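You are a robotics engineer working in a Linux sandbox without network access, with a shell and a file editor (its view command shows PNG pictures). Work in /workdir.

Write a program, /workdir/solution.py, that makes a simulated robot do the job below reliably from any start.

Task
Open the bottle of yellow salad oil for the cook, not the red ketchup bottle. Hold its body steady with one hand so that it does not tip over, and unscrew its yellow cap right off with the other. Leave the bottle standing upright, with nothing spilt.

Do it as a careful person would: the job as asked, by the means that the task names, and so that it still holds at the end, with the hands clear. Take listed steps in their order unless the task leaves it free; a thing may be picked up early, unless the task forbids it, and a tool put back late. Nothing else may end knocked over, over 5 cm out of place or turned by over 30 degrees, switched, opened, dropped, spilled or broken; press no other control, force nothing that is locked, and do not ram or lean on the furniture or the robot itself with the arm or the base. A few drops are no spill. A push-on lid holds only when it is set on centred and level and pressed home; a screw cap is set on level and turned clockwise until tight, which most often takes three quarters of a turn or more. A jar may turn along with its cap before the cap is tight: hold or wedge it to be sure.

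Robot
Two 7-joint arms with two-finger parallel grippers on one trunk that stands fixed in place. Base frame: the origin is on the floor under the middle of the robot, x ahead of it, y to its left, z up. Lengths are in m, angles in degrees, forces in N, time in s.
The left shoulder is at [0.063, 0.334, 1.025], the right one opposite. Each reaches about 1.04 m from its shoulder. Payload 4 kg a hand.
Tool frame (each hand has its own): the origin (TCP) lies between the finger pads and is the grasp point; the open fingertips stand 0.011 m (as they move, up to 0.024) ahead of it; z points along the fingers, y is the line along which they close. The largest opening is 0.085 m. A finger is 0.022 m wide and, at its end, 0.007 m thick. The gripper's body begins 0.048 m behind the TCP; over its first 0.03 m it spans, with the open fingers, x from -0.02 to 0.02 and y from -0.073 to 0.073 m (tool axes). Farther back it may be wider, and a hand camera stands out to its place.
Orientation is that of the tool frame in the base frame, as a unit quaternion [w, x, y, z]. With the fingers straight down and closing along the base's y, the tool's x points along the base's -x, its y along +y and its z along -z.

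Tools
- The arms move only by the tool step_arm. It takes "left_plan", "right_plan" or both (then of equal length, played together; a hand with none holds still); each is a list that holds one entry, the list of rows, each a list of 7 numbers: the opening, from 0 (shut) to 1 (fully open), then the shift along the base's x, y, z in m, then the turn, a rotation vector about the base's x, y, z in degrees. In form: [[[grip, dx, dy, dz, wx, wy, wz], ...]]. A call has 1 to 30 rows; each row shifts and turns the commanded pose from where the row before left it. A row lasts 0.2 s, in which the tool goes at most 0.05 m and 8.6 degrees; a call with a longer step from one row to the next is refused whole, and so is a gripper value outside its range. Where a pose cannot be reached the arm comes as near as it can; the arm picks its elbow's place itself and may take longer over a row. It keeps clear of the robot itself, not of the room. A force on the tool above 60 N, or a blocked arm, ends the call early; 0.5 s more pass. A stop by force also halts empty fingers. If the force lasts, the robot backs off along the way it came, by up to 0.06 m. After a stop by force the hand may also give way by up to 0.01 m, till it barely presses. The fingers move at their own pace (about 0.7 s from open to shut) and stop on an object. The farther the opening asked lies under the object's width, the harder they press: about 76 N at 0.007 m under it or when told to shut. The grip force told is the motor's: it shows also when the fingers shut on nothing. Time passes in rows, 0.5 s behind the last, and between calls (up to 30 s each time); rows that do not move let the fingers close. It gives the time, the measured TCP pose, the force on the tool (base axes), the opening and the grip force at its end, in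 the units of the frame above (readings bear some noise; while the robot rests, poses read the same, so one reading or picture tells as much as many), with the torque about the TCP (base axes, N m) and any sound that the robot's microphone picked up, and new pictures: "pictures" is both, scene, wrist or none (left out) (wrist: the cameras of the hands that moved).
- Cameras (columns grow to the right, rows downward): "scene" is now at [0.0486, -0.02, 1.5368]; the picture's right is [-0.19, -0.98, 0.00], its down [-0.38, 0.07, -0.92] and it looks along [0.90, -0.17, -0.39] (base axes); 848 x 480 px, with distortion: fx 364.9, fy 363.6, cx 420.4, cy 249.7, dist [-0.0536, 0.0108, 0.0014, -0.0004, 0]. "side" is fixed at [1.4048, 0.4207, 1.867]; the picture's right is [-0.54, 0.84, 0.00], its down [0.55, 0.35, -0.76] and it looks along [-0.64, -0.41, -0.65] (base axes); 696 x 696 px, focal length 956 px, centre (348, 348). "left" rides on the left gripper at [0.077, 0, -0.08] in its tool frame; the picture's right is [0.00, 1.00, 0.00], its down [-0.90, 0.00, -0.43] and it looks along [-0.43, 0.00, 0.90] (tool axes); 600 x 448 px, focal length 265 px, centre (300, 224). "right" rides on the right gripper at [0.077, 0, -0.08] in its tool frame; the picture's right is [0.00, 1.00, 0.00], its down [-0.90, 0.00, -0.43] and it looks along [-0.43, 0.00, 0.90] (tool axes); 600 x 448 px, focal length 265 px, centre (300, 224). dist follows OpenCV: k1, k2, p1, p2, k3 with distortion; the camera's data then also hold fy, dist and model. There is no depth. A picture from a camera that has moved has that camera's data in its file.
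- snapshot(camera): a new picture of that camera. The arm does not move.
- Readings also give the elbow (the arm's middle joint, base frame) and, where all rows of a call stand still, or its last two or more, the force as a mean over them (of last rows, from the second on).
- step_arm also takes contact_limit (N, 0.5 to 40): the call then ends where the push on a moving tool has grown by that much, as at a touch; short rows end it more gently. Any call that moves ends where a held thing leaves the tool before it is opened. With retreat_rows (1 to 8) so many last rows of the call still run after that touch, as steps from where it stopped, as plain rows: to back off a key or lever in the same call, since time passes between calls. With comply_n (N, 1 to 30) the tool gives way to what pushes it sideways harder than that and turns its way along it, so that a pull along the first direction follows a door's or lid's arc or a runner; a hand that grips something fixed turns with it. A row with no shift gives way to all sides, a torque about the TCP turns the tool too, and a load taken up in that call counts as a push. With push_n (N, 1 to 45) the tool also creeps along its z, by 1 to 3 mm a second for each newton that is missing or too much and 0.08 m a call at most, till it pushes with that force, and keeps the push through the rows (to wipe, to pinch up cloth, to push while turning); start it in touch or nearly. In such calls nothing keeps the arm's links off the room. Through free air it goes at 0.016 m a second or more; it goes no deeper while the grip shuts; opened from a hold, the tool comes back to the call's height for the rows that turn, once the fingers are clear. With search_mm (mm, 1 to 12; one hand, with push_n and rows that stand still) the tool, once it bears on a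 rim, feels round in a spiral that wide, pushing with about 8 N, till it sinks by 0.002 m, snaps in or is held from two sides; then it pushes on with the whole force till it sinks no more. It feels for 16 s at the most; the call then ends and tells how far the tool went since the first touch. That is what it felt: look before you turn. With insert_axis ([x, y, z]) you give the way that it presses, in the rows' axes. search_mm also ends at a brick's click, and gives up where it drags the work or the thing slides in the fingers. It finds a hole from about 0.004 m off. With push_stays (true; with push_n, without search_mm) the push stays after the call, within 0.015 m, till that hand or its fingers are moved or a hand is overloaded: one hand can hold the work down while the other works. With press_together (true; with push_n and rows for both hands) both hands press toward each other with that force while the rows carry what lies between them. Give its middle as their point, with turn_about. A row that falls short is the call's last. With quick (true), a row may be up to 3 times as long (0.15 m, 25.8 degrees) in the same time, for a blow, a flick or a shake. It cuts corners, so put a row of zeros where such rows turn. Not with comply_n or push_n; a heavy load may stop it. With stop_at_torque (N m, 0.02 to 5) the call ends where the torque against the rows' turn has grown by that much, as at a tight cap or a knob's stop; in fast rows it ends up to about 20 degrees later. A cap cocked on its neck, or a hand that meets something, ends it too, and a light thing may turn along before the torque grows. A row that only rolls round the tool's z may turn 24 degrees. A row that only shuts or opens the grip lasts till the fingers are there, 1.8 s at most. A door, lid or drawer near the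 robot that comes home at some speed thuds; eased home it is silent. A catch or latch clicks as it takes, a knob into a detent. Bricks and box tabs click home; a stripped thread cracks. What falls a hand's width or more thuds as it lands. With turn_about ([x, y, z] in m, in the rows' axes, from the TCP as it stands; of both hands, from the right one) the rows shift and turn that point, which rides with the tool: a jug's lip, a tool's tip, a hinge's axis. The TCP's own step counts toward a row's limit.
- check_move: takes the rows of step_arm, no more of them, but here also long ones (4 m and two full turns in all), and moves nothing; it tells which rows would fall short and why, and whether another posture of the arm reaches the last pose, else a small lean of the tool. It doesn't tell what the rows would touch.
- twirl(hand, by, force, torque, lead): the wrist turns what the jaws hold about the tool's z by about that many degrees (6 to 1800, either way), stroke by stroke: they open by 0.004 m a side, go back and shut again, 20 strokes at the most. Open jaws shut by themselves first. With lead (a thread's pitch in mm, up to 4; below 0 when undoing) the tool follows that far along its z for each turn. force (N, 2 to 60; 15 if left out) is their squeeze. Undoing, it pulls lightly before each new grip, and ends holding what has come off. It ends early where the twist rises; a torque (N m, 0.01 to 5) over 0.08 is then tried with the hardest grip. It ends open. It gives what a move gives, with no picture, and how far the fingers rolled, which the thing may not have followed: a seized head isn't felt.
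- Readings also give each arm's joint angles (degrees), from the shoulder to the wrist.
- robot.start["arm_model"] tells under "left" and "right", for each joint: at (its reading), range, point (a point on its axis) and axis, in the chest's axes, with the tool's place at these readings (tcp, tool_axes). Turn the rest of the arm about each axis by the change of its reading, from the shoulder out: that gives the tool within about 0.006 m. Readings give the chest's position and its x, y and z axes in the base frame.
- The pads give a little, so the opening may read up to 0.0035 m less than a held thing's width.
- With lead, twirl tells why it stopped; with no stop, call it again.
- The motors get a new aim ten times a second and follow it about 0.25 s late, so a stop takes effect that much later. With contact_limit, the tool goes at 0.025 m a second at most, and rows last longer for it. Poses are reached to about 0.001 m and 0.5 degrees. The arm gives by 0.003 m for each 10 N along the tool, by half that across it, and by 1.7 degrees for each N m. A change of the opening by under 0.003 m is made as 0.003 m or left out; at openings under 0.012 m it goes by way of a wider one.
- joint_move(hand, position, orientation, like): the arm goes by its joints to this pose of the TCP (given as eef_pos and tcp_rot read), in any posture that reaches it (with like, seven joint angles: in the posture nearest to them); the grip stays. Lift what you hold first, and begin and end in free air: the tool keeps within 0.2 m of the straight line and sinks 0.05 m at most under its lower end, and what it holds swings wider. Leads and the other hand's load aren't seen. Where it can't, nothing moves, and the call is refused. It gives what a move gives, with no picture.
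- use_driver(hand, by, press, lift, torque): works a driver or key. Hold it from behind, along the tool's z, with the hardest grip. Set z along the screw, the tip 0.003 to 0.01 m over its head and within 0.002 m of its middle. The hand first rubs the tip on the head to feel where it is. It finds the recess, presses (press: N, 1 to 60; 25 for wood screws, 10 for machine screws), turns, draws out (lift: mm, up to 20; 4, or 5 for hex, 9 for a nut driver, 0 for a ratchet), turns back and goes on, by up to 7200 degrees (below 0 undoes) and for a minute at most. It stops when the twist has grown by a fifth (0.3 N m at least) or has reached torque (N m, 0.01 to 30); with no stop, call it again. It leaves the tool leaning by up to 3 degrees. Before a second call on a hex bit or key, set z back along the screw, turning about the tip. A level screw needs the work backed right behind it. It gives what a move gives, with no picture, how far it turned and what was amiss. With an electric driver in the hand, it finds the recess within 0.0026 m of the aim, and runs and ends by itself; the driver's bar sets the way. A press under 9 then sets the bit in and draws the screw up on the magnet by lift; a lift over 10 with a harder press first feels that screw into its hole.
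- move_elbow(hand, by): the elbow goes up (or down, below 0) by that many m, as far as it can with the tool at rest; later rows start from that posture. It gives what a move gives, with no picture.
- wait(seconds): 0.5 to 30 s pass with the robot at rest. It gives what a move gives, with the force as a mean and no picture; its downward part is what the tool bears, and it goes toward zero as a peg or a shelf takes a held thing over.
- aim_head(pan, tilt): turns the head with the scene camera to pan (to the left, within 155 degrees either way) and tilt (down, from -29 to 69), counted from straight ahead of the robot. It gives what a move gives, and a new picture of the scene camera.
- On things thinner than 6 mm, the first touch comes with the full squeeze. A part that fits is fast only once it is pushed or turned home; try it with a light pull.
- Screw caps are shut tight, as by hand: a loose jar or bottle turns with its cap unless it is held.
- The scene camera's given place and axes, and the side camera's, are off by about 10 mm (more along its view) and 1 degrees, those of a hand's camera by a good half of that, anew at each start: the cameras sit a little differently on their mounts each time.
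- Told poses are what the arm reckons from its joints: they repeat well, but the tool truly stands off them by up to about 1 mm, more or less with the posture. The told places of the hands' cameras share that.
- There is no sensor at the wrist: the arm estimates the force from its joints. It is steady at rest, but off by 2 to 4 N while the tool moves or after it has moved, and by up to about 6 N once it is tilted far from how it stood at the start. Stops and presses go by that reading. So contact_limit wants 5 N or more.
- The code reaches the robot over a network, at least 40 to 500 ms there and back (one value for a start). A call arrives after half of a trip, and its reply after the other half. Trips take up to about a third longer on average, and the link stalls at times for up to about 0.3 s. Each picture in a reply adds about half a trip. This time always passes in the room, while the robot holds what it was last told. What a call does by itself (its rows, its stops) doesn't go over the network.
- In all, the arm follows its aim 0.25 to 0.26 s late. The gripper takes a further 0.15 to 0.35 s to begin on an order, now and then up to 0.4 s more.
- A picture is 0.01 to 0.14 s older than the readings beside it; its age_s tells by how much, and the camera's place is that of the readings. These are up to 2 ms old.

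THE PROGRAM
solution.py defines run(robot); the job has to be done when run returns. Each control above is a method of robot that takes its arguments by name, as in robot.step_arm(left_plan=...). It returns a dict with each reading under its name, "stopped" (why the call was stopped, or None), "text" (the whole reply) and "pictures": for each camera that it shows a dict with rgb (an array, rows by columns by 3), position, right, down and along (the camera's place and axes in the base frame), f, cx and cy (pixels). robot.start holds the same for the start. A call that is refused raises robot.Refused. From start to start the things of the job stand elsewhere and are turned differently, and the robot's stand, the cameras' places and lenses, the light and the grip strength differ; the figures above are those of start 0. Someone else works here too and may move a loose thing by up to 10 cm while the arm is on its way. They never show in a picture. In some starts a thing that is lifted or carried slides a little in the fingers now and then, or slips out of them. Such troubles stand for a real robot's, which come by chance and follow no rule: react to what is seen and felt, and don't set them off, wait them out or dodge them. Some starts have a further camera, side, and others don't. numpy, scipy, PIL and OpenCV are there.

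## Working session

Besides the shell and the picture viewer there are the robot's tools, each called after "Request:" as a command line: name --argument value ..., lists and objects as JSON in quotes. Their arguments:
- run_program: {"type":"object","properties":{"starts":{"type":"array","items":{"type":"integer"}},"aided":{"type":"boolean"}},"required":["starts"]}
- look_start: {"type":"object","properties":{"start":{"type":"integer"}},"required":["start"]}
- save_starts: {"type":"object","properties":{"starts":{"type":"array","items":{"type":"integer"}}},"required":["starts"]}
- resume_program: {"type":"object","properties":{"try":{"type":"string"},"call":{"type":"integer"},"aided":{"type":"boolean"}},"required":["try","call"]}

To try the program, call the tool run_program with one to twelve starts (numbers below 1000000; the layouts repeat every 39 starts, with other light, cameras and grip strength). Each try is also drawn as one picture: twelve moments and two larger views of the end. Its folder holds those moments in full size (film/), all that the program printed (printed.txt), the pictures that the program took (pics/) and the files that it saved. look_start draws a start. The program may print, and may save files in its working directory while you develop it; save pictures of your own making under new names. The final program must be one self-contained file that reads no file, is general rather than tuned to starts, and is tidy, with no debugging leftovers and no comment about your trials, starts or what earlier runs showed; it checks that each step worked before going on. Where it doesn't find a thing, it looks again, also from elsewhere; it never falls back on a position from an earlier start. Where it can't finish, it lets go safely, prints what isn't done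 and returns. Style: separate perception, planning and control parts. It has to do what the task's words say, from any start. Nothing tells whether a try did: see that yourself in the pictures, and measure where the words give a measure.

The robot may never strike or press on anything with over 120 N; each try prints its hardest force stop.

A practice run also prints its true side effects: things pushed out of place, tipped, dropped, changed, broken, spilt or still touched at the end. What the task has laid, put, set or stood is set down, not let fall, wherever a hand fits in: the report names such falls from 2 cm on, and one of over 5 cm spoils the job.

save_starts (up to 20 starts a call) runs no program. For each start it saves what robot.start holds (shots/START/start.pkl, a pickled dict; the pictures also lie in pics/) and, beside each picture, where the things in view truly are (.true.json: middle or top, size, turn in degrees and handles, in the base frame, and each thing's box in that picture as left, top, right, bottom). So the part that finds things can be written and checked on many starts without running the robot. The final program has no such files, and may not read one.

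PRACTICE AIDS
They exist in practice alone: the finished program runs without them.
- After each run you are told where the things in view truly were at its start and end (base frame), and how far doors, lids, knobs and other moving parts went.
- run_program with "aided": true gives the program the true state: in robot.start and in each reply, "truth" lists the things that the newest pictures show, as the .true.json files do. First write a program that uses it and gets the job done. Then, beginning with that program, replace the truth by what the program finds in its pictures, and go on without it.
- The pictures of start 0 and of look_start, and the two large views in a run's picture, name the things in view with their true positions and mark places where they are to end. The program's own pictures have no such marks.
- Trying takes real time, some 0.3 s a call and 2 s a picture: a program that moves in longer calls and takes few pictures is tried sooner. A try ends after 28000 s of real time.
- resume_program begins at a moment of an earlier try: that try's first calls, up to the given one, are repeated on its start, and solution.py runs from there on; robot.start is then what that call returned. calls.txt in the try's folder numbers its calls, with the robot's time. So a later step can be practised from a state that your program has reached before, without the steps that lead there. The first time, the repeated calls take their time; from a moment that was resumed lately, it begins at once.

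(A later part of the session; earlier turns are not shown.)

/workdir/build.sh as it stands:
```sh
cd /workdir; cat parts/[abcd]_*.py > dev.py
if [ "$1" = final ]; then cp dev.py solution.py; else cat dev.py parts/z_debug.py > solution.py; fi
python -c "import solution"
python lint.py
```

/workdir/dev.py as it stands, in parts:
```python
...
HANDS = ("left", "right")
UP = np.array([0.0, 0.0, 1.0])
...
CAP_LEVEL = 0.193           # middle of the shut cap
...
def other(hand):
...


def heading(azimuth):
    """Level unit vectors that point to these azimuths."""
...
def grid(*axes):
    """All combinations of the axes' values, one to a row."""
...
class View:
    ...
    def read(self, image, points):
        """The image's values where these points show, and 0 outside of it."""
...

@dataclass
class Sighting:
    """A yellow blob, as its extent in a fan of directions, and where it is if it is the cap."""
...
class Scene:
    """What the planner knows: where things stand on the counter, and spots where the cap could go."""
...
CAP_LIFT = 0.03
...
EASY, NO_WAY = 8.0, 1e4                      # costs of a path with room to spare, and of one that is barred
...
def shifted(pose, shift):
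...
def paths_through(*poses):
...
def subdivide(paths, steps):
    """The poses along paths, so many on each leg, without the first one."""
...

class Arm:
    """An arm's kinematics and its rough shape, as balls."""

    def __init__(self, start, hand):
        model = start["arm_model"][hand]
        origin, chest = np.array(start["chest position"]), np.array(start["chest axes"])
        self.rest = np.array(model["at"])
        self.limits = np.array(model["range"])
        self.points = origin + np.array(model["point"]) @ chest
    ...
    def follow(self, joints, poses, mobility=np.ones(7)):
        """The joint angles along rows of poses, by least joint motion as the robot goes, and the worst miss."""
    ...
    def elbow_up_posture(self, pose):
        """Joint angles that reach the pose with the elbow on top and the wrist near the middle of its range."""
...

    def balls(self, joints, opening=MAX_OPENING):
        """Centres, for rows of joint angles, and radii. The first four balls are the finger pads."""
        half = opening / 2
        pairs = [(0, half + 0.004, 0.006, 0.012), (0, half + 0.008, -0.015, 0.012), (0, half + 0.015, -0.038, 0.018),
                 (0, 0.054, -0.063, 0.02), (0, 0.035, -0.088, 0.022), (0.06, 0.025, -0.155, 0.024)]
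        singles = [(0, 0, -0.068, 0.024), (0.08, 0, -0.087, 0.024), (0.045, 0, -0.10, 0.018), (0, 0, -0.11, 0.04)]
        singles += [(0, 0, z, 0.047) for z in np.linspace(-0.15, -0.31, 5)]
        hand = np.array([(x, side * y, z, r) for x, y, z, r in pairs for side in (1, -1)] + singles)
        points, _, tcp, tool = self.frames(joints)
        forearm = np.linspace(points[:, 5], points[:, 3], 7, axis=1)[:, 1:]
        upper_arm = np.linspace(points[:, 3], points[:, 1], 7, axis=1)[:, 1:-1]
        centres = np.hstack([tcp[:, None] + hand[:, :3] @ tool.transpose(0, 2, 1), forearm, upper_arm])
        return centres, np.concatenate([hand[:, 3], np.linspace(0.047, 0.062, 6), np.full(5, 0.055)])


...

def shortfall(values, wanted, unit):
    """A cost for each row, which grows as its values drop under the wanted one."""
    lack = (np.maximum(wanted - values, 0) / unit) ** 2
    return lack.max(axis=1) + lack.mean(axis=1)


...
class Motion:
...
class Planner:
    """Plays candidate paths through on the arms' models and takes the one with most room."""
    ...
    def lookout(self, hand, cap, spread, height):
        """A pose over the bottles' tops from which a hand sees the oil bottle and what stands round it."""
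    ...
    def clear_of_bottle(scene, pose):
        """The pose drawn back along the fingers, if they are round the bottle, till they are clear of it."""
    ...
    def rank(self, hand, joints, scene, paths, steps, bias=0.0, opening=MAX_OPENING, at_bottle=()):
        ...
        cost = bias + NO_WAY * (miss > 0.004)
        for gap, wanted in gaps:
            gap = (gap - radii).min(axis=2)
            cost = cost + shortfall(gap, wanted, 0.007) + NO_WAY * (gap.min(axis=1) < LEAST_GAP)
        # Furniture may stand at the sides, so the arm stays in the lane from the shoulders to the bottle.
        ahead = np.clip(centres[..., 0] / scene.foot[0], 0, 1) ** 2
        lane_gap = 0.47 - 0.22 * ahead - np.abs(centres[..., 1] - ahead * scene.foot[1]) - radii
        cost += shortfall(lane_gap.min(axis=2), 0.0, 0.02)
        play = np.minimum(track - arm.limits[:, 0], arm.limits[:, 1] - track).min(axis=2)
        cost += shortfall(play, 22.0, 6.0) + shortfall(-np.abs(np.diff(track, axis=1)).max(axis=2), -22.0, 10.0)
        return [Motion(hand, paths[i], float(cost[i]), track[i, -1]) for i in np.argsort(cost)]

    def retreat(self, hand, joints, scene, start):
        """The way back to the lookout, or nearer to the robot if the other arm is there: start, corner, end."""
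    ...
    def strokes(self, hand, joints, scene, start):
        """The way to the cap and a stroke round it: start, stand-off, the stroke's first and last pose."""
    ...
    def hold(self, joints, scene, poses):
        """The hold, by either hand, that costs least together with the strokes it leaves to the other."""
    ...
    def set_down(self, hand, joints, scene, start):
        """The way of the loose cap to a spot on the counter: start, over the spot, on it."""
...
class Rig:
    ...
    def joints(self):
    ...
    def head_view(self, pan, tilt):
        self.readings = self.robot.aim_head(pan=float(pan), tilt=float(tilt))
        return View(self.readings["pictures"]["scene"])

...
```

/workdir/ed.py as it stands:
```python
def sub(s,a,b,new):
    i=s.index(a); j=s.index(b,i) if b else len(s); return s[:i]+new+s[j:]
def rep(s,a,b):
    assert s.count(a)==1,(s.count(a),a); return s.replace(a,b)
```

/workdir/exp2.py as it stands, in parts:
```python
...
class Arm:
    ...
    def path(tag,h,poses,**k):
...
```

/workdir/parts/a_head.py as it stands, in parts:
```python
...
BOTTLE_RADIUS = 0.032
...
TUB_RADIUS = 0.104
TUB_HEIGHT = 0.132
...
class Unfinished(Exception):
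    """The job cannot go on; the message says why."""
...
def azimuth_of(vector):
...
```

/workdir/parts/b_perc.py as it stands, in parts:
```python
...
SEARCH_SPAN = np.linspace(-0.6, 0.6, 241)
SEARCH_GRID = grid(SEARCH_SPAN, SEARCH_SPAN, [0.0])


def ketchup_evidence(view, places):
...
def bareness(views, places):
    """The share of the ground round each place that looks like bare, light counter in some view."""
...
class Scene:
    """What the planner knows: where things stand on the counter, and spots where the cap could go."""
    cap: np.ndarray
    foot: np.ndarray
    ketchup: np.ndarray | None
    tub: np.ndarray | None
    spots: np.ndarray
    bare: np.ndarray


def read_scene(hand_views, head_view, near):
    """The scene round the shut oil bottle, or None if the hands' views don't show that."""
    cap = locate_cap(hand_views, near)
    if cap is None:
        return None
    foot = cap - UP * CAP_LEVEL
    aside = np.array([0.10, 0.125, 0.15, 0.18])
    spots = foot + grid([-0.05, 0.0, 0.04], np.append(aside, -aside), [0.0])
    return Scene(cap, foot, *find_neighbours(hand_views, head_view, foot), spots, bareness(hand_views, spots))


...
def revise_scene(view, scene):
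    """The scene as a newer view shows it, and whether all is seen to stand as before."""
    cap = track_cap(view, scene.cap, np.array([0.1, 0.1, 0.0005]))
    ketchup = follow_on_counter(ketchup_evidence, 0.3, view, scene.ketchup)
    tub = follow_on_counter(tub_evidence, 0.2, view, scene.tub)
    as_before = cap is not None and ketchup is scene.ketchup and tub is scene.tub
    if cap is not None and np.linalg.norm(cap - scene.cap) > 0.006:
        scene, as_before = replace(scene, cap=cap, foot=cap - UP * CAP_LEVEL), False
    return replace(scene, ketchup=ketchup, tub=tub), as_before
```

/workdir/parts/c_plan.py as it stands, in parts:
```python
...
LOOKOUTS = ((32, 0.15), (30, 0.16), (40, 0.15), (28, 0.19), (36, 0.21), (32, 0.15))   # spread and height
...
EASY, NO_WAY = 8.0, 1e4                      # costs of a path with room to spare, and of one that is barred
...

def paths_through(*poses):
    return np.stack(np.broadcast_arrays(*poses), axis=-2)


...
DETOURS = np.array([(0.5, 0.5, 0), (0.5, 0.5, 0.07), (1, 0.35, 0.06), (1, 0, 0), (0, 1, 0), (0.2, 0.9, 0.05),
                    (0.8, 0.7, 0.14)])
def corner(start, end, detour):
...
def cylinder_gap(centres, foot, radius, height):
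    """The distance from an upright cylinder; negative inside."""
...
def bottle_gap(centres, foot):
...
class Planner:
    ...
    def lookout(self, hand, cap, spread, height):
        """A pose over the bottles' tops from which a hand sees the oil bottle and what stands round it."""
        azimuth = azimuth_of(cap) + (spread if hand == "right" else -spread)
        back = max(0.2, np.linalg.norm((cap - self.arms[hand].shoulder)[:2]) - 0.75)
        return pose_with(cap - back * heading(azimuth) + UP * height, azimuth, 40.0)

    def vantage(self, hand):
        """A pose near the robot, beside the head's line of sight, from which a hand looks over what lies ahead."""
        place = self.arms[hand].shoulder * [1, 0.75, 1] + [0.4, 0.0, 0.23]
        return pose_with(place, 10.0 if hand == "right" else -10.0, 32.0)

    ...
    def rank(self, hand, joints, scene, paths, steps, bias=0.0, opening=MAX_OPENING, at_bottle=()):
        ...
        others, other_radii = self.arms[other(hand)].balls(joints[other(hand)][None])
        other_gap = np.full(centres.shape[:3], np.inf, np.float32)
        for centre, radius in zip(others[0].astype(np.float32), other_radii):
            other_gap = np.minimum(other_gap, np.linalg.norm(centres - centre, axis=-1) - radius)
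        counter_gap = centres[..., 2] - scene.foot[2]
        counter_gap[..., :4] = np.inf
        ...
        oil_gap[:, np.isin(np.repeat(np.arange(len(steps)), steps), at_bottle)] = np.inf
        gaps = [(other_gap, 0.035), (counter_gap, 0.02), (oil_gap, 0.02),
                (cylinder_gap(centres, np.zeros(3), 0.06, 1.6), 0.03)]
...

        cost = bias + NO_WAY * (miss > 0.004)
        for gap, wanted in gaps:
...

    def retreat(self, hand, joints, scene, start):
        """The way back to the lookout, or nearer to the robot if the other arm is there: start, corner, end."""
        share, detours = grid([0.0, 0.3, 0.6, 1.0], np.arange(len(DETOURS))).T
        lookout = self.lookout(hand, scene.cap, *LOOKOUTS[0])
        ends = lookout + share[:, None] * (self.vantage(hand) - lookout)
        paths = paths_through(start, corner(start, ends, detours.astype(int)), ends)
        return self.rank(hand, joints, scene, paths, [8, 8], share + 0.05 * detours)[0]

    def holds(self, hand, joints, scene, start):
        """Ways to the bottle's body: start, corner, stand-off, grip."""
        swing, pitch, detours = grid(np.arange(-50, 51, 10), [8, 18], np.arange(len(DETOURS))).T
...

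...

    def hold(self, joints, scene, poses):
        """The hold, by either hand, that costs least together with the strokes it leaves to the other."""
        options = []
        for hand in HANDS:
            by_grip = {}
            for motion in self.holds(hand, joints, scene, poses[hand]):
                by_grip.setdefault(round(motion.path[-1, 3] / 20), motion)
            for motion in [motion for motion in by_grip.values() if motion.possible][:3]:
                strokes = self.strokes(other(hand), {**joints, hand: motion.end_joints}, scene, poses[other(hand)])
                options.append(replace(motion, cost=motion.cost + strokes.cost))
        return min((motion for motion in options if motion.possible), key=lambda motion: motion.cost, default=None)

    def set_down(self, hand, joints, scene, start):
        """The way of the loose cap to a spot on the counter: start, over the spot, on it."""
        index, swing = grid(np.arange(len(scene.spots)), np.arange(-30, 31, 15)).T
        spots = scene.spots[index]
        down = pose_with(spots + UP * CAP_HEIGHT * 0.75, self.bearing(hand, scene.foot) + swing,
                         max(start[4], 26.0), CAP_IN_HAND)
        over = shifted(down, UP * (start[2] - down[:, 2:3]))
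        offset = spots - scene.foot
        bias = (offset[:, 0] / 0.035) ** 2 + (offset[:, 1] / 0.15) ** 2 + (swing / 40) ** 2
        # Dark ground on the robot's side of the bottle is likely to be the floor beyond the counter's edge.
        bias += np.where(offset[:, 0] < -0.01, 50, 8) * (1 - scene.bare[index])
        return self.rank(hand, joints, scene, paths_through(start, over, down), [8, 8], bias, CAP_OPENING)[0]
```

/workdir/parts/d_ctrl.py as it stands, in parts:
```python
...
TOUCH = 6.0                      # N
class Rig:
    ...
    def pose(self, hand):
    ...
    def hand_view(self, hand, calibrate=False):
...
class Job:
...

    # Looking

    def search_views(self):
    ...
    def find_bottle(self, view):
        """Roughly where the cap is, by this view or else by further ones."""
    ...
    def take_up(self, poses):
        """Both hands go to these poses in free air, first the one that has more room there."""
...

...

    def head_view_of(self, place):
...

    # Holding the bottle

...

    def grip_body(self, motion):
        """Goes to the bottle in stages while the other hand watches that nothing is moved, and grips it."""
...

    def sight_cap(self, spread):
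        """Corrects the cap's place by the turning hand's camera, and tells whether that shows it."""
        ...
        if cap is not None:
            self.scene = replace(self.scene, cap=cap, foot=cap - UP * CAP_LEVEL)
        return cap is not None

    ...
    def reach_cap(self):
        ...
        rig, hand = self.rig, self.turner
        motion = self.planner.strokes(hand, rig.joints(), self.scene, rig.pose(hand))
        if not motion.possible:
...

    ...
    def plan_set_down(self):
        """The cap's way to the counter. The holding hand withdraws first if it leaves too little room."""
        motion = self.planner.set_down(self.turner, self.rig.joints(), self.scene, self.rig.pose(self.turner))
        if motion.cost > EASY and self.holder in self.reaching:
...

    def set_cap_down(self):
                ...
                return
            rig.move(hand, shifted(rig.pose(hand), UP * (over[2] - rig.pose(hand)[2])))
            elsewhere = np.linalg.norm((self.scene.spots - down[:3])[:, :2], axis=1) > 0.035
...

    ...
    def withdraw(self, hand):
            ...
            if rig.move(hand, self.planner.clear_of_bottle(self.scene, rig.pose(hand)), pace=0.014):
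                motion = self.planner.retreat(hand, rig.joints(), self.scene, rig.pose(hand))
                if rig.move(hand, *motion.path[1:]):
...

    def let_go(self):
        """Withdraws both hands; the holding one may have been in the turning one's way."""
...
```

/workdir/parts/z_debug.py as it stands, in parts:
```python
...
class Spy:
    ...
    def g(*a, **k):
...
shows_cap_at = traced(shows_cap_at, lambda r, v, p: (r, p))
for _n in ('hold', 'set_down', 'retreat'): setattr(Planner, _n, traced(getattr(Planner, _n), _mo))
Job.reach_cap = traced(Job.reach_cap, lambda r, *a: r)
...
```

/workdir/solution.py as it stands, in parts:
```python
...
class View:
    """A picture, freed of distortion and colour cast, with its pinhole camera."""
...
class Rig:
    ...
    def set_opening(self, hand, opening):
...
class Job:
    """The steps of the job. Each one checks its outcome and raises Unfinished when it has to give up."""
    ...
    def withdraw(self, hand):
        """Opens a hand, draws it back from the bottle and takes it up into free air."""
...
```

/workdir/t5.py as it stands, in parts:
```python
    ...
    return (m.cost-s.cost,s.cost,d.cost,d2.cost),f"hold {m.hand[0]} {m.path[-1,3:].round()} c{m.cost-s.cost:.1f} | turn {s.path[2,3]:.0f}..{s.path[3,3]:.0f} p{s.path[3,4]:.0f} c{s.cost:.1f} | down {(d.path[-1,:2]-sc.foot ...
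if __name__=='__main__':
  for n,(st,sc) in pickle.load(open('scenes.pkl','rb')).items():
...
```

View /workdir/runs/011_start110/film.png

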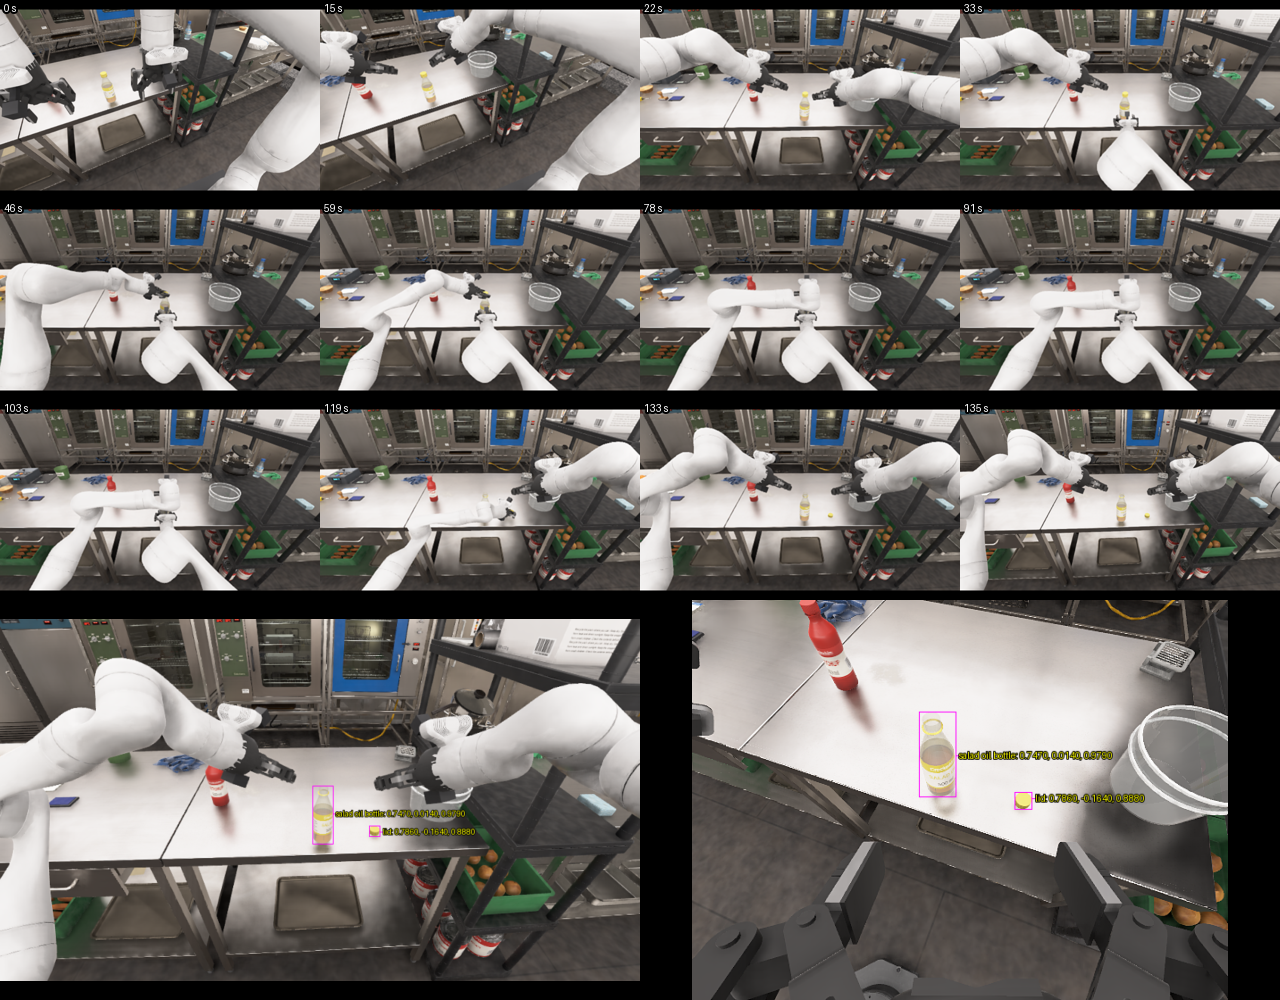

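```bash
cd /workdir && python - <<'E'
from ed import *
s=open('parts/c_plan.py').read()
s=sub(s,"        play = np.minimum(track","        return [Motion(","        cost += arm.strain(track)\n")
s=rep(s,"    def balls(self",'''    def strain(self, tracks):
        """A cost for rows of postures that are near the joints' ends, jump, or near a singular shoulder or wrist."""
        play = np.minimum(tracks - self.limits[:, 0], self.limits[:, 1] - tracks).min(axis=2)
        jumps = np.abs(np.diff(tracks, axis=1)).max(axis=2)
        angles = np.radians(tracks)
        regularity = np.hypot(np.sin(angles[..., [1, 5]]), np.cos(angles[..., [2, 4]])).min(axis=2)
        return shortfall(play, 22.0, 6.0) + shortfall(-jumps, -22.0, 10.0) + shortfall(regularity, 0.45, 0.12)

    def balls(self''')
i=s.index('def shortfall'); j=s.index('@dataclass\nclass Motion'); f=s[i:j]; s=s[:i]+s[j:]
s=rep(s,'class Arm:',f+'class Arm:')
open('parts/c_plan.py','w').write(s)
E
sh build.sh; cat > t6.py <<'E'
import os; os.environ['OMP_NUM_THREADS']=os.environ['OPENBLAS_NUM_THREADS']='1'
import pickle,sys
from dev import *
from multiprocessing import Pool
np.set_printoptions(precision=2,suppress=True,linewidth=200)
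L=pickle.load(open('layouts.pkl','rb')); ST=[{k:v for k,v in pickle.load(open(f'shots/{n}/start.pkl','rb')).items() if k!='pictures'} for n in range(39)]
def whole(st,sc):
    P=Planner(st); poses={h:P.lookout(h,sc.cap,32,.15) for h in HANDS}; J={h:P.arms[h].elbow_up_posture(poses[h]) for h in HANDS}
    m=P.hold(J,sc,poses)
    if m is None: return None
    J[m.hand]=m.end_joints; t=other(m.hand); s=P.strokes(t,J,sc,poses[t]); J[t]=s.end_joints
    def back(h,pose):
        c=P.clear_of_bottle(sc,pose); J[h]=P.arms[h].follow(J[h],subdivide(paths_through(pose,c),[4])[None])[0][0,-1]
        r=P.retreat(h,J,sc,c); J[h]=r.end_joints; return r.cost
    up=shifted(s.path[-1],UP*CAP_LIFT); d=P.set_down(t,J,sc,up); rh=None; early=d.cost>EASY
    if early: rh=back(m.hand,m.path[-1]); d=P.set_down(t,J,sc,up)
    J[t]=P.arms[t].follow(d.end_joints,subdivide(d.path[:0:-1],[6])[None])[0][0,-1]
    rt=back(t,d.path[1])
    if rh is None: rh=back(m.hand,m.path[-1])
    return [m.cost-s.cost,s.cost,d.cost,rh,rt,early,s.path[3,3]-s.path[2,3]]
def case(a):
    n,k,move=a; g=np.random.default_rng(n*1000+k); z=.88+g.normal()*.002
    o,ke,tu=[None if p is None else np.array([*(p+g.normal(size=2)*e),z]) for p,e in zip(L[n],(.002,.003,.004))]
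    while move:
        p=o+g.uniform(.04,.1)*heading(g.uniform(0,360))
        if (ke is None or np.linalg.norm(p-ke)>.09) and (tu is None or np.linalg.norm(p-tu)>.165): o=p; break
    aside=np.array([0.10,0.125,0.15,0.18]); spots=o+grid([-0.05,0.0,0.04],np.append(aside,-aside),[0.0])
    return n,o,whole(ST[g.integers(39)],Scene(o+UP*CAP_LEVEL,o,ke,tu,spots,np.ones(len(spots))))
if __name__=='__main__':
    move=int(sys.argv[1]); K=int(sys.argv[2]); ns=[int(x) for x in sys.argv[3:]] or range(39)
    R=Pool(2).map(case,[(n,k,move) for n in ns for k in range(K)])
    for n in ns:
        r=[x for x in R if x[0]==n]; ok=np.array([x[2] for x in r if x[2]]); bad=[x[1][:2] for x in r if not x[2]]
        if bad or ok[:,:5].max()>8: print(n,L[n],ok.max(0)[:5].round() if len(ok) else '',bad)
    ok=np.array([x[2] for x in R if x[2]]); print(len(ok),'of',len(R),'early',ok[:,5].mean(),'later barred',(ok[:,2:5]>1e4).sum(0))
E
time python t6.py 0 6; time python t6.py 1 6
```

```text
2 [[0.903, 0.035], [0.868, 0.141], [0.879, -0.53]] [9. 6. 6. 0. 0.] []
8 [[0.949, 0.115], [0.918, 0.394], [0.903, -0.451]] [ 0. 10.  6.  0.  0.] []
11 [[0.767, -0.297], [0.87, 0.083], [0.815, -0.632]] [ 0.  2.  6.  0. 12.] []
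12 [[0.785, -0.356], [0.964, 0.029], [0.814, -0.611]] [ 0.  2.  3.  0. 14.] []
19 [[0.904, 0.149], [0.749, 0.334], [0.904, -0.376]] [ 0.  6.  2. 30.  0.] []
24 [[0.735, 0.006], [0.59, 0.225], [0.531, -0.343]] [ 2.  4.  7. 17.  0.] []
31 [[0.994, -0.045], [1.122, 0.145], [0.802, -0.54]] [ 1. 10.  4.  0.  0.] []
234 of 234 early 0.11965811965811966 later barred [0 0 0]
1 [[0.913, -0.213], [0.952, 0.116], [0.907, -0.444]] [0. 2. 6. 0. 0.] [array([ 0.94, -0.25]), array([ 0.99, -0.23]), array([ 0.97, -0.23])]
2 [[0.903, 0.035], [0.868, 0.141], [0.879, -0.53]] [12. 24. 10.  9.  0.] []
5 [[0.723, -0.214], [0.963, 0.099], [0.898, -0.476]] [0. 3. 4. 0. 9.] []
6 [[0.904, -0.033], [1.124, 0.321], [0.954, -0.409]] [ 0. 10.  7.  0.  0.] []
7 [[0.91, -0.006], [0.978, 0.154], [0.938, -0.386]] [ 1. 13.  6.  2.  0.] []
8 [[0.949, 0.115], [0.918, 0.394], [0.903, -0.451]] [ 0. 12.  5.  0.  0.] [array([0.99, 0.15])]
9 [[0.918, -0.22], [0.917, 0.144], [0.847, -0.566]] [0. 3. 3. 0. 0.] [array([ 0.92, -0.31]), array([ 0.99, -0.18])]
11 [[0.767, -0.297], [0.87, 0.083], [0.815, -0.632]] [ 0.  3.  8.  0. 11.] []
12 [[0.785, -0.356], [0.964, 0.029], [0.814, -0.611]] [ 0.  6.  6.  0. 11.] [array([ 0.84, -0.37])]
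19 [[0.904, 0.149], [0.749, 0.334], [0.904, -0.376]] [ 0.  5.  1. 12.  0.] []
20 [[0.913, 0.034], [0.98, 0.434], [0.96, -0.471]] [ 0. 12.  3.  0.  0.] []
21 [[0.745, -0.089], [0.785, 0.225], [0.86, -0.495]] [    1.     5.     4.     1. 10020.] []
22 [[0.777, 0.093], [0.979, 0.24], [0.959, -0.375]] [ 2.  4.  5. 14.  0.] []
24 [[0.735, 0.006], [0.59, 0.225], [0.531, -0.343]] [ 1.  5.  3. 19.  0.] []
25 [[0.863, 0.159], [1.044, 0.169], None] [1. 9. 3. 4. 0.] []
30 [[0.974, -0.079], [1.014, 0.165], [0.874, -0.605]] [0. 7. 3. 0. 0.] [array([ 1.01, -0.12])]
31 [[0.994, -0.045], [1.122, 0.145], [0.802, -0.54]] [1. 7. 3. 0. 0.] [array([1.04, 0.04])]
33 [[0.633, 0.004], [0.69, -0.086], [0.747, 0.574]] [ 8. 10.  4.  6.  0.] []
34 [[0.745, -0.184], [0.934, 0.176], [0.859, -0.534]] [ 0.  4.  5.  0. 10.] []
35 [[0.73, 0.305], [0.904, 0.485], None] [ 0.  2.  4.  0. 17.] []
36 [[0.69, 0.154], [0.868, 0.334], [0.898, -0.386]] [ 1.  8.  4. 12.  0.] []
225 of 234 early 0.12444444444444444 later barred [0 0 1]
real	3m17.124s
user	6m7.371s
sys	0m13.413s

real	3m14.307s
user	6m5.743s
sys	0m13.611s
```

```bash
cd /workdir && cat > t7.py <<'E'
import dev,sys,t6,numpy as np
from dev import *
calls=[]
o=dev.shortfall
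def sf(v,w,u): r=o(v,w,u); calls.append((w,u,v.min(1),r)); return r
dev.shortfall=sf
orank=Planner.rank
def rank(s,hand,joints,scene,paths,*a,**k):
    calls.clear(); r=orank(s,hand,joints,scene,paths,*a,**k); who=sys._getframe(1).f_code.co_name
    if r[0].cost>7 and sys._getframe(2).f_code.co_name!='hold':
        i=np.argmin(np.abs(paths-r[0].path).sum((1,2)))
        print(' ',who,hand,round(r[0].cost,1),[(j,w,round(float(m[i]),3),round(float(c[i]),1)) for j,(w,u,m,c) in enumerate(calls) if c[i]>1],joints[hand].round(),r[0].end_joints.round())
    return r
Planner.rank=rank
for n in map(int,sys.argv[2:]):
    print(n)
    for k in range(4): t6.case((n,k,int(sys.argv[1])))
E
python t7.py 0 19 24 11 12 8 31
```

```text
19
  set_down left 34.9 [(0, 0.035, 0.004, 22.0), (4, 0.035, 0.016, 8.7)] [ 34.  63.  51.  24.  -7.  61. -48.] [ 25.  65.  39.  56. -15.  17. -26.]
  retreat right 22.5 [(0, 0.035, 0.01, 13.7), (8, -22.0, -43.776, 5.1), (9, 0.45, 0.255, 2.8)] [ 66.  69.  59.  67. -46.   0. -11.] [  26.   13.   11.   79.  157.  -39. -154.]
  set_down left 34.8 [(0, 0.035, 0.004, 22.0), (4, 0.035, 0.015, 9.3)] [ 35.  62.  52.  27.  -8.  59. -47.] [ 25.  65.  39.  58. -16.  16. -25.]
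  retreat right 25.2 [(0, 0.035, 0.008, 15.8), (8, -22.0, -40.831, 3.8), (9, 0.45, 0.196, 4.8)] [ 66.  69.  58.  68. -47.  -1.  -9.] [  26.   13.   10.   80.  157.  -38. -153.]
  set_down left 28.2 [(0, 0.035, 0.013, 10.6), (4, 0.035, 0.011, 13.1)] [ 35.  65.  59.  22. -15.  64. -48.] [ 26.  65.  43.  58. -25.  17. -19.]
  set_down left 23.2 [(0, 0.035, 0.013, 10.6), (4, 0.035, 0.015, 9.0)] [ 38.  58.  54.  40. -17.  47. -34.] [ 26.  66.  43.  57. -25.  17. -19.]
24
  set_down left 23.5 [(4, 0.035, 0.017, 7.3), (6, 0.0, -0.057, 12.6)] [ 58.  40.  47.  70. -13.  37. -21.] [ -9.  47. -15.  84. -53.  23.  88.]
  retreat right 16.8 [(0, 0.035, 0.01, 16.0)] [  67.   55.   20.   76.   69.   60. -124.] [ 78. -13.  48. 102.  17.  35.  -9.]
  set_down left 28.3 [(0, 0.035, 0.018, 6.8), (4, 0.035, 0.024, 2.5), (6, 0.0, -0.063, 15.5)] [ 58.  40.  46.  69. -12.  38. -22.] [ -6.  52. -13.  73. -47.  38.  89.]
  retreat right 15.9 [(0, 0.035, 0.01, 15.4)] [  67.   55.   19.   76.   70.   61. -124.] [ 76. -12.  47. 101.  15.  35.  -8.]
  set_down left 24.9 [(4, 0.035, 0.021, 4.6), (6, 0.0, -0.065, 16.6)] [ 61.  37.  49.  83. -37.  19.  10.] [-11.  49. -15.  89. -85.  25. 122.]
  retreat right 8.8 [(0, 0.035, 0.018, 7.2), (3, 0.03, 0.023, 1.0)] [ 78.  59.  47. 117. -36. -46. -23.] [ -8.   2. -27.  92. -16.  38.  22.]
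11
  retreat right 11.5 [(6, 0.0, -0.048, 7.8), (9, 0.45, 0.251, 3.1)] [-42.  24. -41.  95.  57.  18. -48.] [-119.   22. -140.  107.   31.   37.  -20.]
12
  set_down right 11.4 [(0, 0.035, 0.02, 4.8), (6, 0.0, -0.026, 2.6)] [-25.  30. -33.  89.  47.  14. -34.] [  30.   57.    4.   66.   65.   46. -103.]
  retreat right 13.0 [(6, 0.0, -0.059, 11.1), (9, 0.45, 0.319, 1.3)] [-25.  34. -50.  84.  56.  24. -35.] [-106.   21. -120.  101.   27.   38.  -11.]
  set_down right 11.3 [(0, 0.035, 0.02, 4.7), (6, 0.0, -0.026, 2.6)] [-25.  30. -32.  89.  48.  14. -36.] [  30.   57.    4.   66.   66.   47. -104.]
  retreat right 13.9 [(6, 0.0, -0.061, 11.9), (9, 0.45, 0.323, 1.3)] [-25.  34. -50.  84.  57.  24. -37.] [-106.   21. -120.  101.   28.   38.  -12.]
  set_down right 11.0 [(0, 0.035, 0.021, 4.3), (6, 0.0, -0.026, 2.6)] [-25.  30. -33.  89.  47.  14. -34.] [  30.   57.    4.   65.   65.   46. -103.]
  retreat right 12.7 [(6, 0.0, -0.058, 10.8), (9, 0.45, 0.315, 1.4)] [-25.  34. -50.  84.  56.  24. -35.] [-106.   21. -120.  101.   27.   38.  -11.]
  set_down right 10.4 [(0, 0.035, 0.022, 3.7), (6, 0.0, -0.026, 2.6)] [-24.  30. -32.  88.  46.  14. -33.] [  30.   57.    5.   64.   63.   47. -102.]
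  retreat right 10.3 [(6, 0.0, -0.049, 7.7), (9, 0.45, 0.289, 2.0)] [-24.  34. -49.  83.  54.  24. -35.] [-107.   20. -119.  100.   24.   38.   -9.]
8
  strokes left 9.9 [(0, 0.035, 0.019, 7.1)] [  3.  25.   0.  62. -23.  47.  30.] [ 27.  60.  35.  28. -11.  45. -23.]
31
  strokes right 9.1 [(0, 0.035, 0.026, 2.2)] [  6.  33.   0.  49. -22.  53.  29.] [ 11.  66.  -6.  23. -25.  30.  34.]
  strokes right 9.1 [(0, 0.035, 0.026, 2.3)] [  6.  32.   0.  50. -23.  52.  30.] [ 11.  66.  -6.  23. -25.  30.  34.]
  strokes right 9.2 [(0, 0.035, 0.026, 2.2)] [  6.  33.   0.  49. -22.  53.  29.] [ 11.  66.  -5.  22. -26.  30.  33.]
  strokes right 10.2 [(0, 0.035, 0.024, 3.3)] [  6.  32.   0.  50. -23.  52.  30.] [ 11.  66.  -6.  23. -26.  30.  34.]
```

```bash
cd /workdir && python - <<'E'
from ed import *
s=open('parts/b_perc.py').read()
s=rep(s,'''    aside = np.array([0.10, 0.125, 0.15, 0.18])
    spots = foot + grid([-0.05, 0.0, 0.04], np.append(aside, -aside), [0.0])
''','''    spots = foot + SPOTS
''')
s=rep(s,'''SEARCH_GRID = grid(SEARCH_SPAN, SEARCH_SPAN, [0.0])
''','''SEARCH_GRID = grid(SEARCH_SPAN, SEARCH_SPAN, [0.0])
SPOTS = grid([-0.09, -0.05, 0.0, 0.04], np.linspace(-0.18, 0.18, 15), [0.0])
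''')
s=rep(s,"and spots where the cap could go.","and spots to set a thing on, with their bareness.")
s=rep(s,'''    bare: np.ndarray
''','''    bare: np.ndarray

    def with_cap_at(self, cap):
        return replace(self, cap=cap, foot=cap - UP * CAP_LEVEL)
''')
s=rep(s,"replace(scene, cap=cap, foot=cap - UP * CAP_LEVEL), False","scene.with_cap_at(cap), False")
open('parts/b_perc.py','w').write(s)

s=open('parts/c_plan.py').read()
s=rep(s,'''@dataclass
class Motion''','''def neighbour_gap(centres, scene):
    """The distance from the ketchup bottle and the tub."""
    gap = np.full(centres.shape[:-1], np.inf)
    if scene.ketchup is not None:
        gap = np.minimum(gap, bottle_gap(centres, scene.ketchup))
    if scene.tub is not None:
        gap = np.minimum(gap, cylinder_gap(centres, scene.tub, TUB_RADIUS, TUB_HEIGHT))
    return gap


def ground_risk(scene):
    """A cost for each spot. Dark ground on the robot's side is likely to be the floor beyond the counter's edge."""
    return np.where(scene.spots[:, 0] < scene.foot[0] - 0.02, 100, 8) * (1 - scene.bare)


@dataclass
class Motion''')
s=sub(s,"        gaps = [(other_gap","        cost = bias + NO_WAY",'''        trunk_gap = cylinder_gap(centres, np.zeros(3), 0.06, 1.6)
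        gaps = [(other_gap, 0.035), (trunk_gap, 0.03), (counter_gap, 0.02), (oil_gap, 0.02),
                (neighbour_gap(centres, scene), 0.035)]

''')
s=sub(s,'    def retreat','    def holds','''    def retreat(self, hand, joints, scene, start):
        """The way back up to a lookout, or nearer to the robot if the other arm is there: start, corner, end."""
        spread, share, aside, detours = grid([22, 32, 45], [0, 0.4, 1], [0, 0.1], np.arange(len(DETOURS))).T
        lookouts = self.lookout(hand, scene.cap, spread, 0.15)
        ends = lookouts + share[:, None] * (self.vantage(hand) - lookouts)
        corners = shifted(corner(start, ends, detours.astype(int)), np.outer(aside, [0, SIDE[hand], 0]))
        bias = ((spread - 32) / 15) ** 2 + 2 * share + 5 * aside + 0.05 * detours
        return self.rank(hand, joints, scene, paths_through(start, corners, ends), [8, 8], bias)[0]

''')
s=rep(s,'azimuth_of(cap) + (spread if hand == "right" else -spread)','azimuth_of(cap) - SIDE[hand] * spread')
s=rep(s,'10.0 if hand == "right" else -10.0','-SIDE[hand] * 10.0')
s=sub(s,'    def hold(self','    def set_down','''    def hold(self, joints, scene, poses):
        """The hold, by either hand, that costs least together with the strokes it leaves to the other. Or None."""
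        best, least = None, np.inf
        for hand in HANDS:
            by_grip = {}
            for motion in self.holds(hand, joints, scene, poses[hand]):
                by_grip.setdefault(round(motion.path[-1, 3] / 20), motion)
            for motion in [motion for motion in by_grip.values() if motion.possible][:3]:
                strokes = self.strokes(other(hand), {**joints, hand: motion.end_joints}, scene, poses[other(hand)])
                cost = motion.cost + min(strokes.cost, NO_WAY)
                if cost < least:
                    best, least = motion, cost
        return best

    def fetch(self, hand, joints, scene, start):
        """The held bottle's way to a spot that both arms reach: start, just off the counter, over the spot, on it."""
        shifts = (scene.spots - scene.foot) * [1, 1, 0]
        lifted = shifted(start, UP * 0.006)
        paths = paths_through(start, lifted, shifted(lifted, shifts), shifted(start, shifts))
        reach = np.stack([np.linalg.norm((scene.spots - arm.shoulder)[:, :2], axis=1) for arm in self.arms.values()])
        gap = neighbour_gap(np.linspace(scene.foot, scene.spots, 9, axis=1)[:, 1:], scene) - BOTTLE_RADIUS
        bias = shortfall(-reach.T, -0.95, 0.015) + shortfall(gap[:, -1:], 0.12, 0.02) + ground_risk(scene)
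        bias += np.sum((shifts / 0.06) ** 2, axis=1) + NO_WAY * (gap.min(axis=1) < 0.012)
        return self.rank(hand, joints, scene, paths, [1, 6, 1], bias, at_bottle=[0, 1, 2])[0]

''')
s=rep(s,"        index, swing = grid(np.arange(len(scene.spots)), np.arange(-30, 31, 15)).T\n","        beside = np.flatnonzero(np.abs(scene.spots[:, 1] - scene.foot[1]) > 0.09)\n        index, swing = grid(beside, np.arange(-30, 31, 15)).T\n")
s=sub(s,"        bias = (offset[:, 0] / 0.035)","        return self.rank","        bias = np.sum((offset[:, :2] / [0.035, 0.15]) ** 2, axis=1) + (swing / 40) ** 2 + ground_risk(scene)[index]\n")
open('parts/c_plan.py','w').write(s)

s=open('parts/a_head.py').read()
s=rep(s,'UP = np','SIDE = {"left": 1, "right": -1}\nUP = np')
open('parts/a_head.py','w').write(s)

s=open('parts/d_ctrl.py').read()
s=rep(s,"    # Looking\n",'''    def plan(self, kind, hand):
        """The planner's motion of this kind for a hand, from where the arms are now."""
        return kind(hand, self.rig.joints(), self.scene, self.rig.pose(hand))

    # Looking
''')
s=sub(s,"    # Holding the bottle","    def grip_body",'''    def survey(self, near, spread, height):
        """The scene as both hands see it from their lookouts, or None."""
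        try:
            self.take_up({hand: self.planner.lookout(hand, near, spread, height) for hand in HANDS})
        except self.robot.Refused:
            return None
        head_view = self.head_view_of(near)
        return read_scene([self.rig.hand_view(hand, calibrate=True) for hand in HANDS], head_view, near)

    # Holding the bottle

    def take_hold(self):
        """Ends with one hand on the bottle's body and room for the other at the cap."""
        near = self.find_bottle(self.first_view) if self.scene is None else self.scene.cap
        for lookout in LOOKOUTS:
            scene = self.survey(near, *lookout)
            if scene is None:
                near = self.find_bottle(self.head_view_of(near))
                continue
            self.scene = scene
            motion = self.planner.hold(self.rig.joints(), scene, {hand: self.rig.pose(hand) for hand in HANDS})
            if motion is not None and self.grip_body(motion):
                if self.plan(self.planner.strokes, self.turner).possible:
                    return
                self.fetch_bottle()
            self.let_go()
            near = self.scene.cap
        raise Unfinished("I found no safe hold on the bottle")

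''')
s=rep(s,"    def sight_cap(",'''    def fetch_bottle(self):
        """Moves the held bottle to where the other hand can get at its cap."""
        motion = self.plan(self.planner.fetch, self.holder)
        if motion.possible:
            start, lifted, over, _ = motion.path
            self.rig.move(self.holder, lifted, over, pace=0.006)
            self.rig.move(self.holder, at_height(self.rig.pose(self.holder), start[2]), pace=0.002, contact_limit=TOUCH)
            self.scene = self.scene.with_cap_at(self.scene.cap + self.rig.pose(self.holder)[:3] - start[:3])

    def sight_cap(''')
s=rep(s,"replace(self.scene, cap=cap, foot=cap - UP * CAP_LEVEL)","self.scene.with_cap_at(cap)")
s=rep(s,"self.planner.strokes(hand, rig.joints(), self.scene, rig.pose(hand))","self.plan(self.planner.strokes, hand)")
s=rep(s,"self.planner.retreat(hand, rig.joints(), self.scene, rig.pose(hand))","self.plan(self.planner.retreat, hand)")
s=s.replace("self.planner.set_down(self.turner, self.rig.joints(), self.scene, self.rig.pose(self.turner))","self.plan(self.planner.set_down, self.turner)")
s=rep(s,"shifted(rig.pose(hand), UP * (over[2] - rig.pose(hand)[2]))","at_height(rig.pose(hand), over[2])")
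open('parts/d_ctrl.py','w').write(s)
s=open('parts/c_plan.py').read()
s=rep(s,"def paths_through",'''def at_height(pose, height):
    return shifted(pose, UP * (height - pose[..., 2:3]))


def paths_through''')
s=rep(s,"shifted(down, UP * (start[2] - down[:, 2:3]))","at_height(down, start[2])")
open('parts/c_plan.py','w').write(s)
s=open('t6.py').read()
s=sub(s,"    aside=np.array","    return n,o,","    spots=o+SPOTS\n")
s=rep(s,"    def back(h,pose):","""    if not s.possible:
        J[t]=P.arms[t].elbow_up_posture(poses[t]); f=P.fetch(m.hand,J,sc,m.path[-1]); d=f.path[-1,:3]-f.path[0,:3]
        print('fetch',sc.foot[:2],d[:2],round(f.cost,1))
        return whole(st,replace(sc.with_cap_at(sc.cap+d),spots=sc.spots+d)) if f.possible and np.linalg.norm(d)>.01 else None
    def back(h,pose):""")
open('t6.py','w').write(s)
s=open('parts/z_debug.py').read()
s=rep(s,"'retreat')","'retreat', 'fetch')")
open('parts/z_debug.py','w').write(s)
E
sh build.sh; python t6.py 0 3; python t6.py 1 6
```

```text
8 [[0.949, 0.115], [0.918, 0.394], [0.903, -0.451]] [-2. 10.  4.  0.  0.] []
12 [[0.785, -0.356], [0.964, 0.029], [0.814, -0.611]] [-2.  2.  4.  0.  9.] []
19 [[0.904, 0.149], [0.749, 0.334], [0.904, -0.376]] [-1.  6.  2.  8.  0.] []
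24 [[0.735, 0.006], [0.59, 0.225], [0.531, -0.343]] [-3.  4.  7. 15.  0.] []
31 [[0.994, -0.045], [1.122, 0.145], [0.802, -0.54]] [-8.  9.  3.  0.  0.] []
117 of 117 early 0.09401709401709402 later barred [0 0 0]
fetch [0.99 0.15] [-0.09 -0.03] 2.8
fetch [ 0.92 -0.31] [-0.09  0.08] 4.2
fetch [ 0.99 -0.18] [-0.09  0.05] 3.3
fetch [ 0.84 -0.37] [-0.09  0.05] 3.0
fetch [ 0.94 -0.25] [-0.09  0.05] 3.2
fetch [ 0.99 -0.23] [-0.09  0.1 ] 5.3
fetch [ 0.97 -0.23] [-0.09  0.08] 4.0
fetch [ 1.01 -0.12] [-0.09  0.03] 2.7
fetch [1.04 0.04] [-0.09 -0.03] 2.5
2 [[0.903, 0.035], [0.868, 0.141], [0.879, -0.53]] [ 0. 24. 11.  6.  0.] []
6 [[0.904, -0.033], [1.124, 0.321], [0.954, -0.409]] [-1. 10.  5.  0.  0.] []
7 [[0.91, -0.006], [0.978, 0.154], [0.938, -0.386]] [-1. 13.  6.  2.  0.] []
8 [[0.949, 0.115], [0.918, 0.394], [0.903, -0.451]] [-1. 12.  5.  1.  0.] []
20 [[0.913, 0.034], [0.98, 0.434], [0.96, -0.471]] [-1. 12.  3.  0.  0.] []
24 [[0.735, 0.006], [0.59, 0.225], [0.531, -0.343]] [-1.  5.  3. 10.  5.] []
25 [[0.863, 0.159], [1.044, 0.169], None] [-1.  9.  3.  1.  0.] []
33 [[0.633, 0.004], [0.69, -0.086], [0.747, 0.574]] [-0. 10.  4.  6.  0.] []
234 of 234 early 0.13247863247863248 later barred [0 0 0]
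```

```bash
cd /workdir && python - <<'E'
from ed import *
s=open('parts/c_plan.py').read()
s=rep(s,"    return np.where(scene.spots[:, 0] < scene.foot[0] - 0.02, 100, 8) * (1 - scene.bare)\n","    return 8 * (1 - scene.bare) + NO_WAY * ((scene.spots[:, 0] < scene.foot[0] - 0.02) & (scene.bare < 0.9))\n")
open('parts/c_plan.py','w').write(s)
import pickle
L=pickle.load(open('layouts.pkl','rb'))
M={0:'stale',4:'late',31:'fetch',14:'fetch',26:'drop',1:'drop2',37:'search',24:'search',21:'nospot',7:'ket',12:'tub',35:'touch'}
open('parts/zz_fault.py','w').write('''
MODES=%r
_run2=run
def run(robot):
    global read_scene, revise_scene, spot_bottle
    p=spot_bottle(View(robot.start['pictures']['scene']))
    mode=min(MODES,key=lambda m:np.linalg.norm(p[:2]-m[0]))[1]; print('FAULT',mode); n={}
    def first(k,c=1): n[k]=n.get(k,0)+1; return n[k]<=c
    rs,rv,sb,pl,ps,td=read_scene,revise_scene,spot_bottle,Job.plan,Job.plan_set_down,Job.touch_down
    def read_scene(*a):
        s=rs(*a)
        if first('r'):
            if mode=='stale': s=s.with_cap_at(s.cap+[-.03,.07,0])
            if mode=='late': s=s.with_cap_at(s.cap+[-.04,-.08,0])
            if mode=='ket': s=replace(s,ketchup=s.ketchup+[.04,.06,0])
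            if mode=='tub': s=replace(s,tub=s.tub+[.05,-.05,0])
        return s
    def revise_scene(v,s): return (s,True) if mode=='late' and first('v',5) else rv(v,s)
    def spot_bottle(v): return None if mode=='search' and first('s',4) else sb(v)
    def plan(s,kind,h):
        m=pl(s,kind,h)
        if mode=='fetch' and kind==s.planner.strokes and first('f'): m=replace(m,cost=2e4)
        if mode=='nospot' and kind==s.planner.set_down: m=replace(m,cost=2e4)
        return m
    def plan_set_down(s):
        m=ps(s)
        if mode.startswith('drop') and first('d'):
            if mode=='drop2': s.withdraw(s.holder)
            s.rig.set_opening(s.turner,.05); s.rig.set_opening(s.turner,0)
        return m
    def touch_down(s,d): return False if mode=='touch' and first('t') else td(s,d)
    Job.plan,Job.plan_set_down,Job.touch_down=plan,plan_set_down,touch_down
    _run2(robot)
'''%[(L[n][0],m) for n,m in M.items()])
print([n+117 for n in M])
E
sh build.sh; cat parts/zz_fault.py >> solution.py; python -c "import solution"
```

```text
[117, 121, 148, 131, 143, 118, 154, 141, 138, 124, 129, 152]
```

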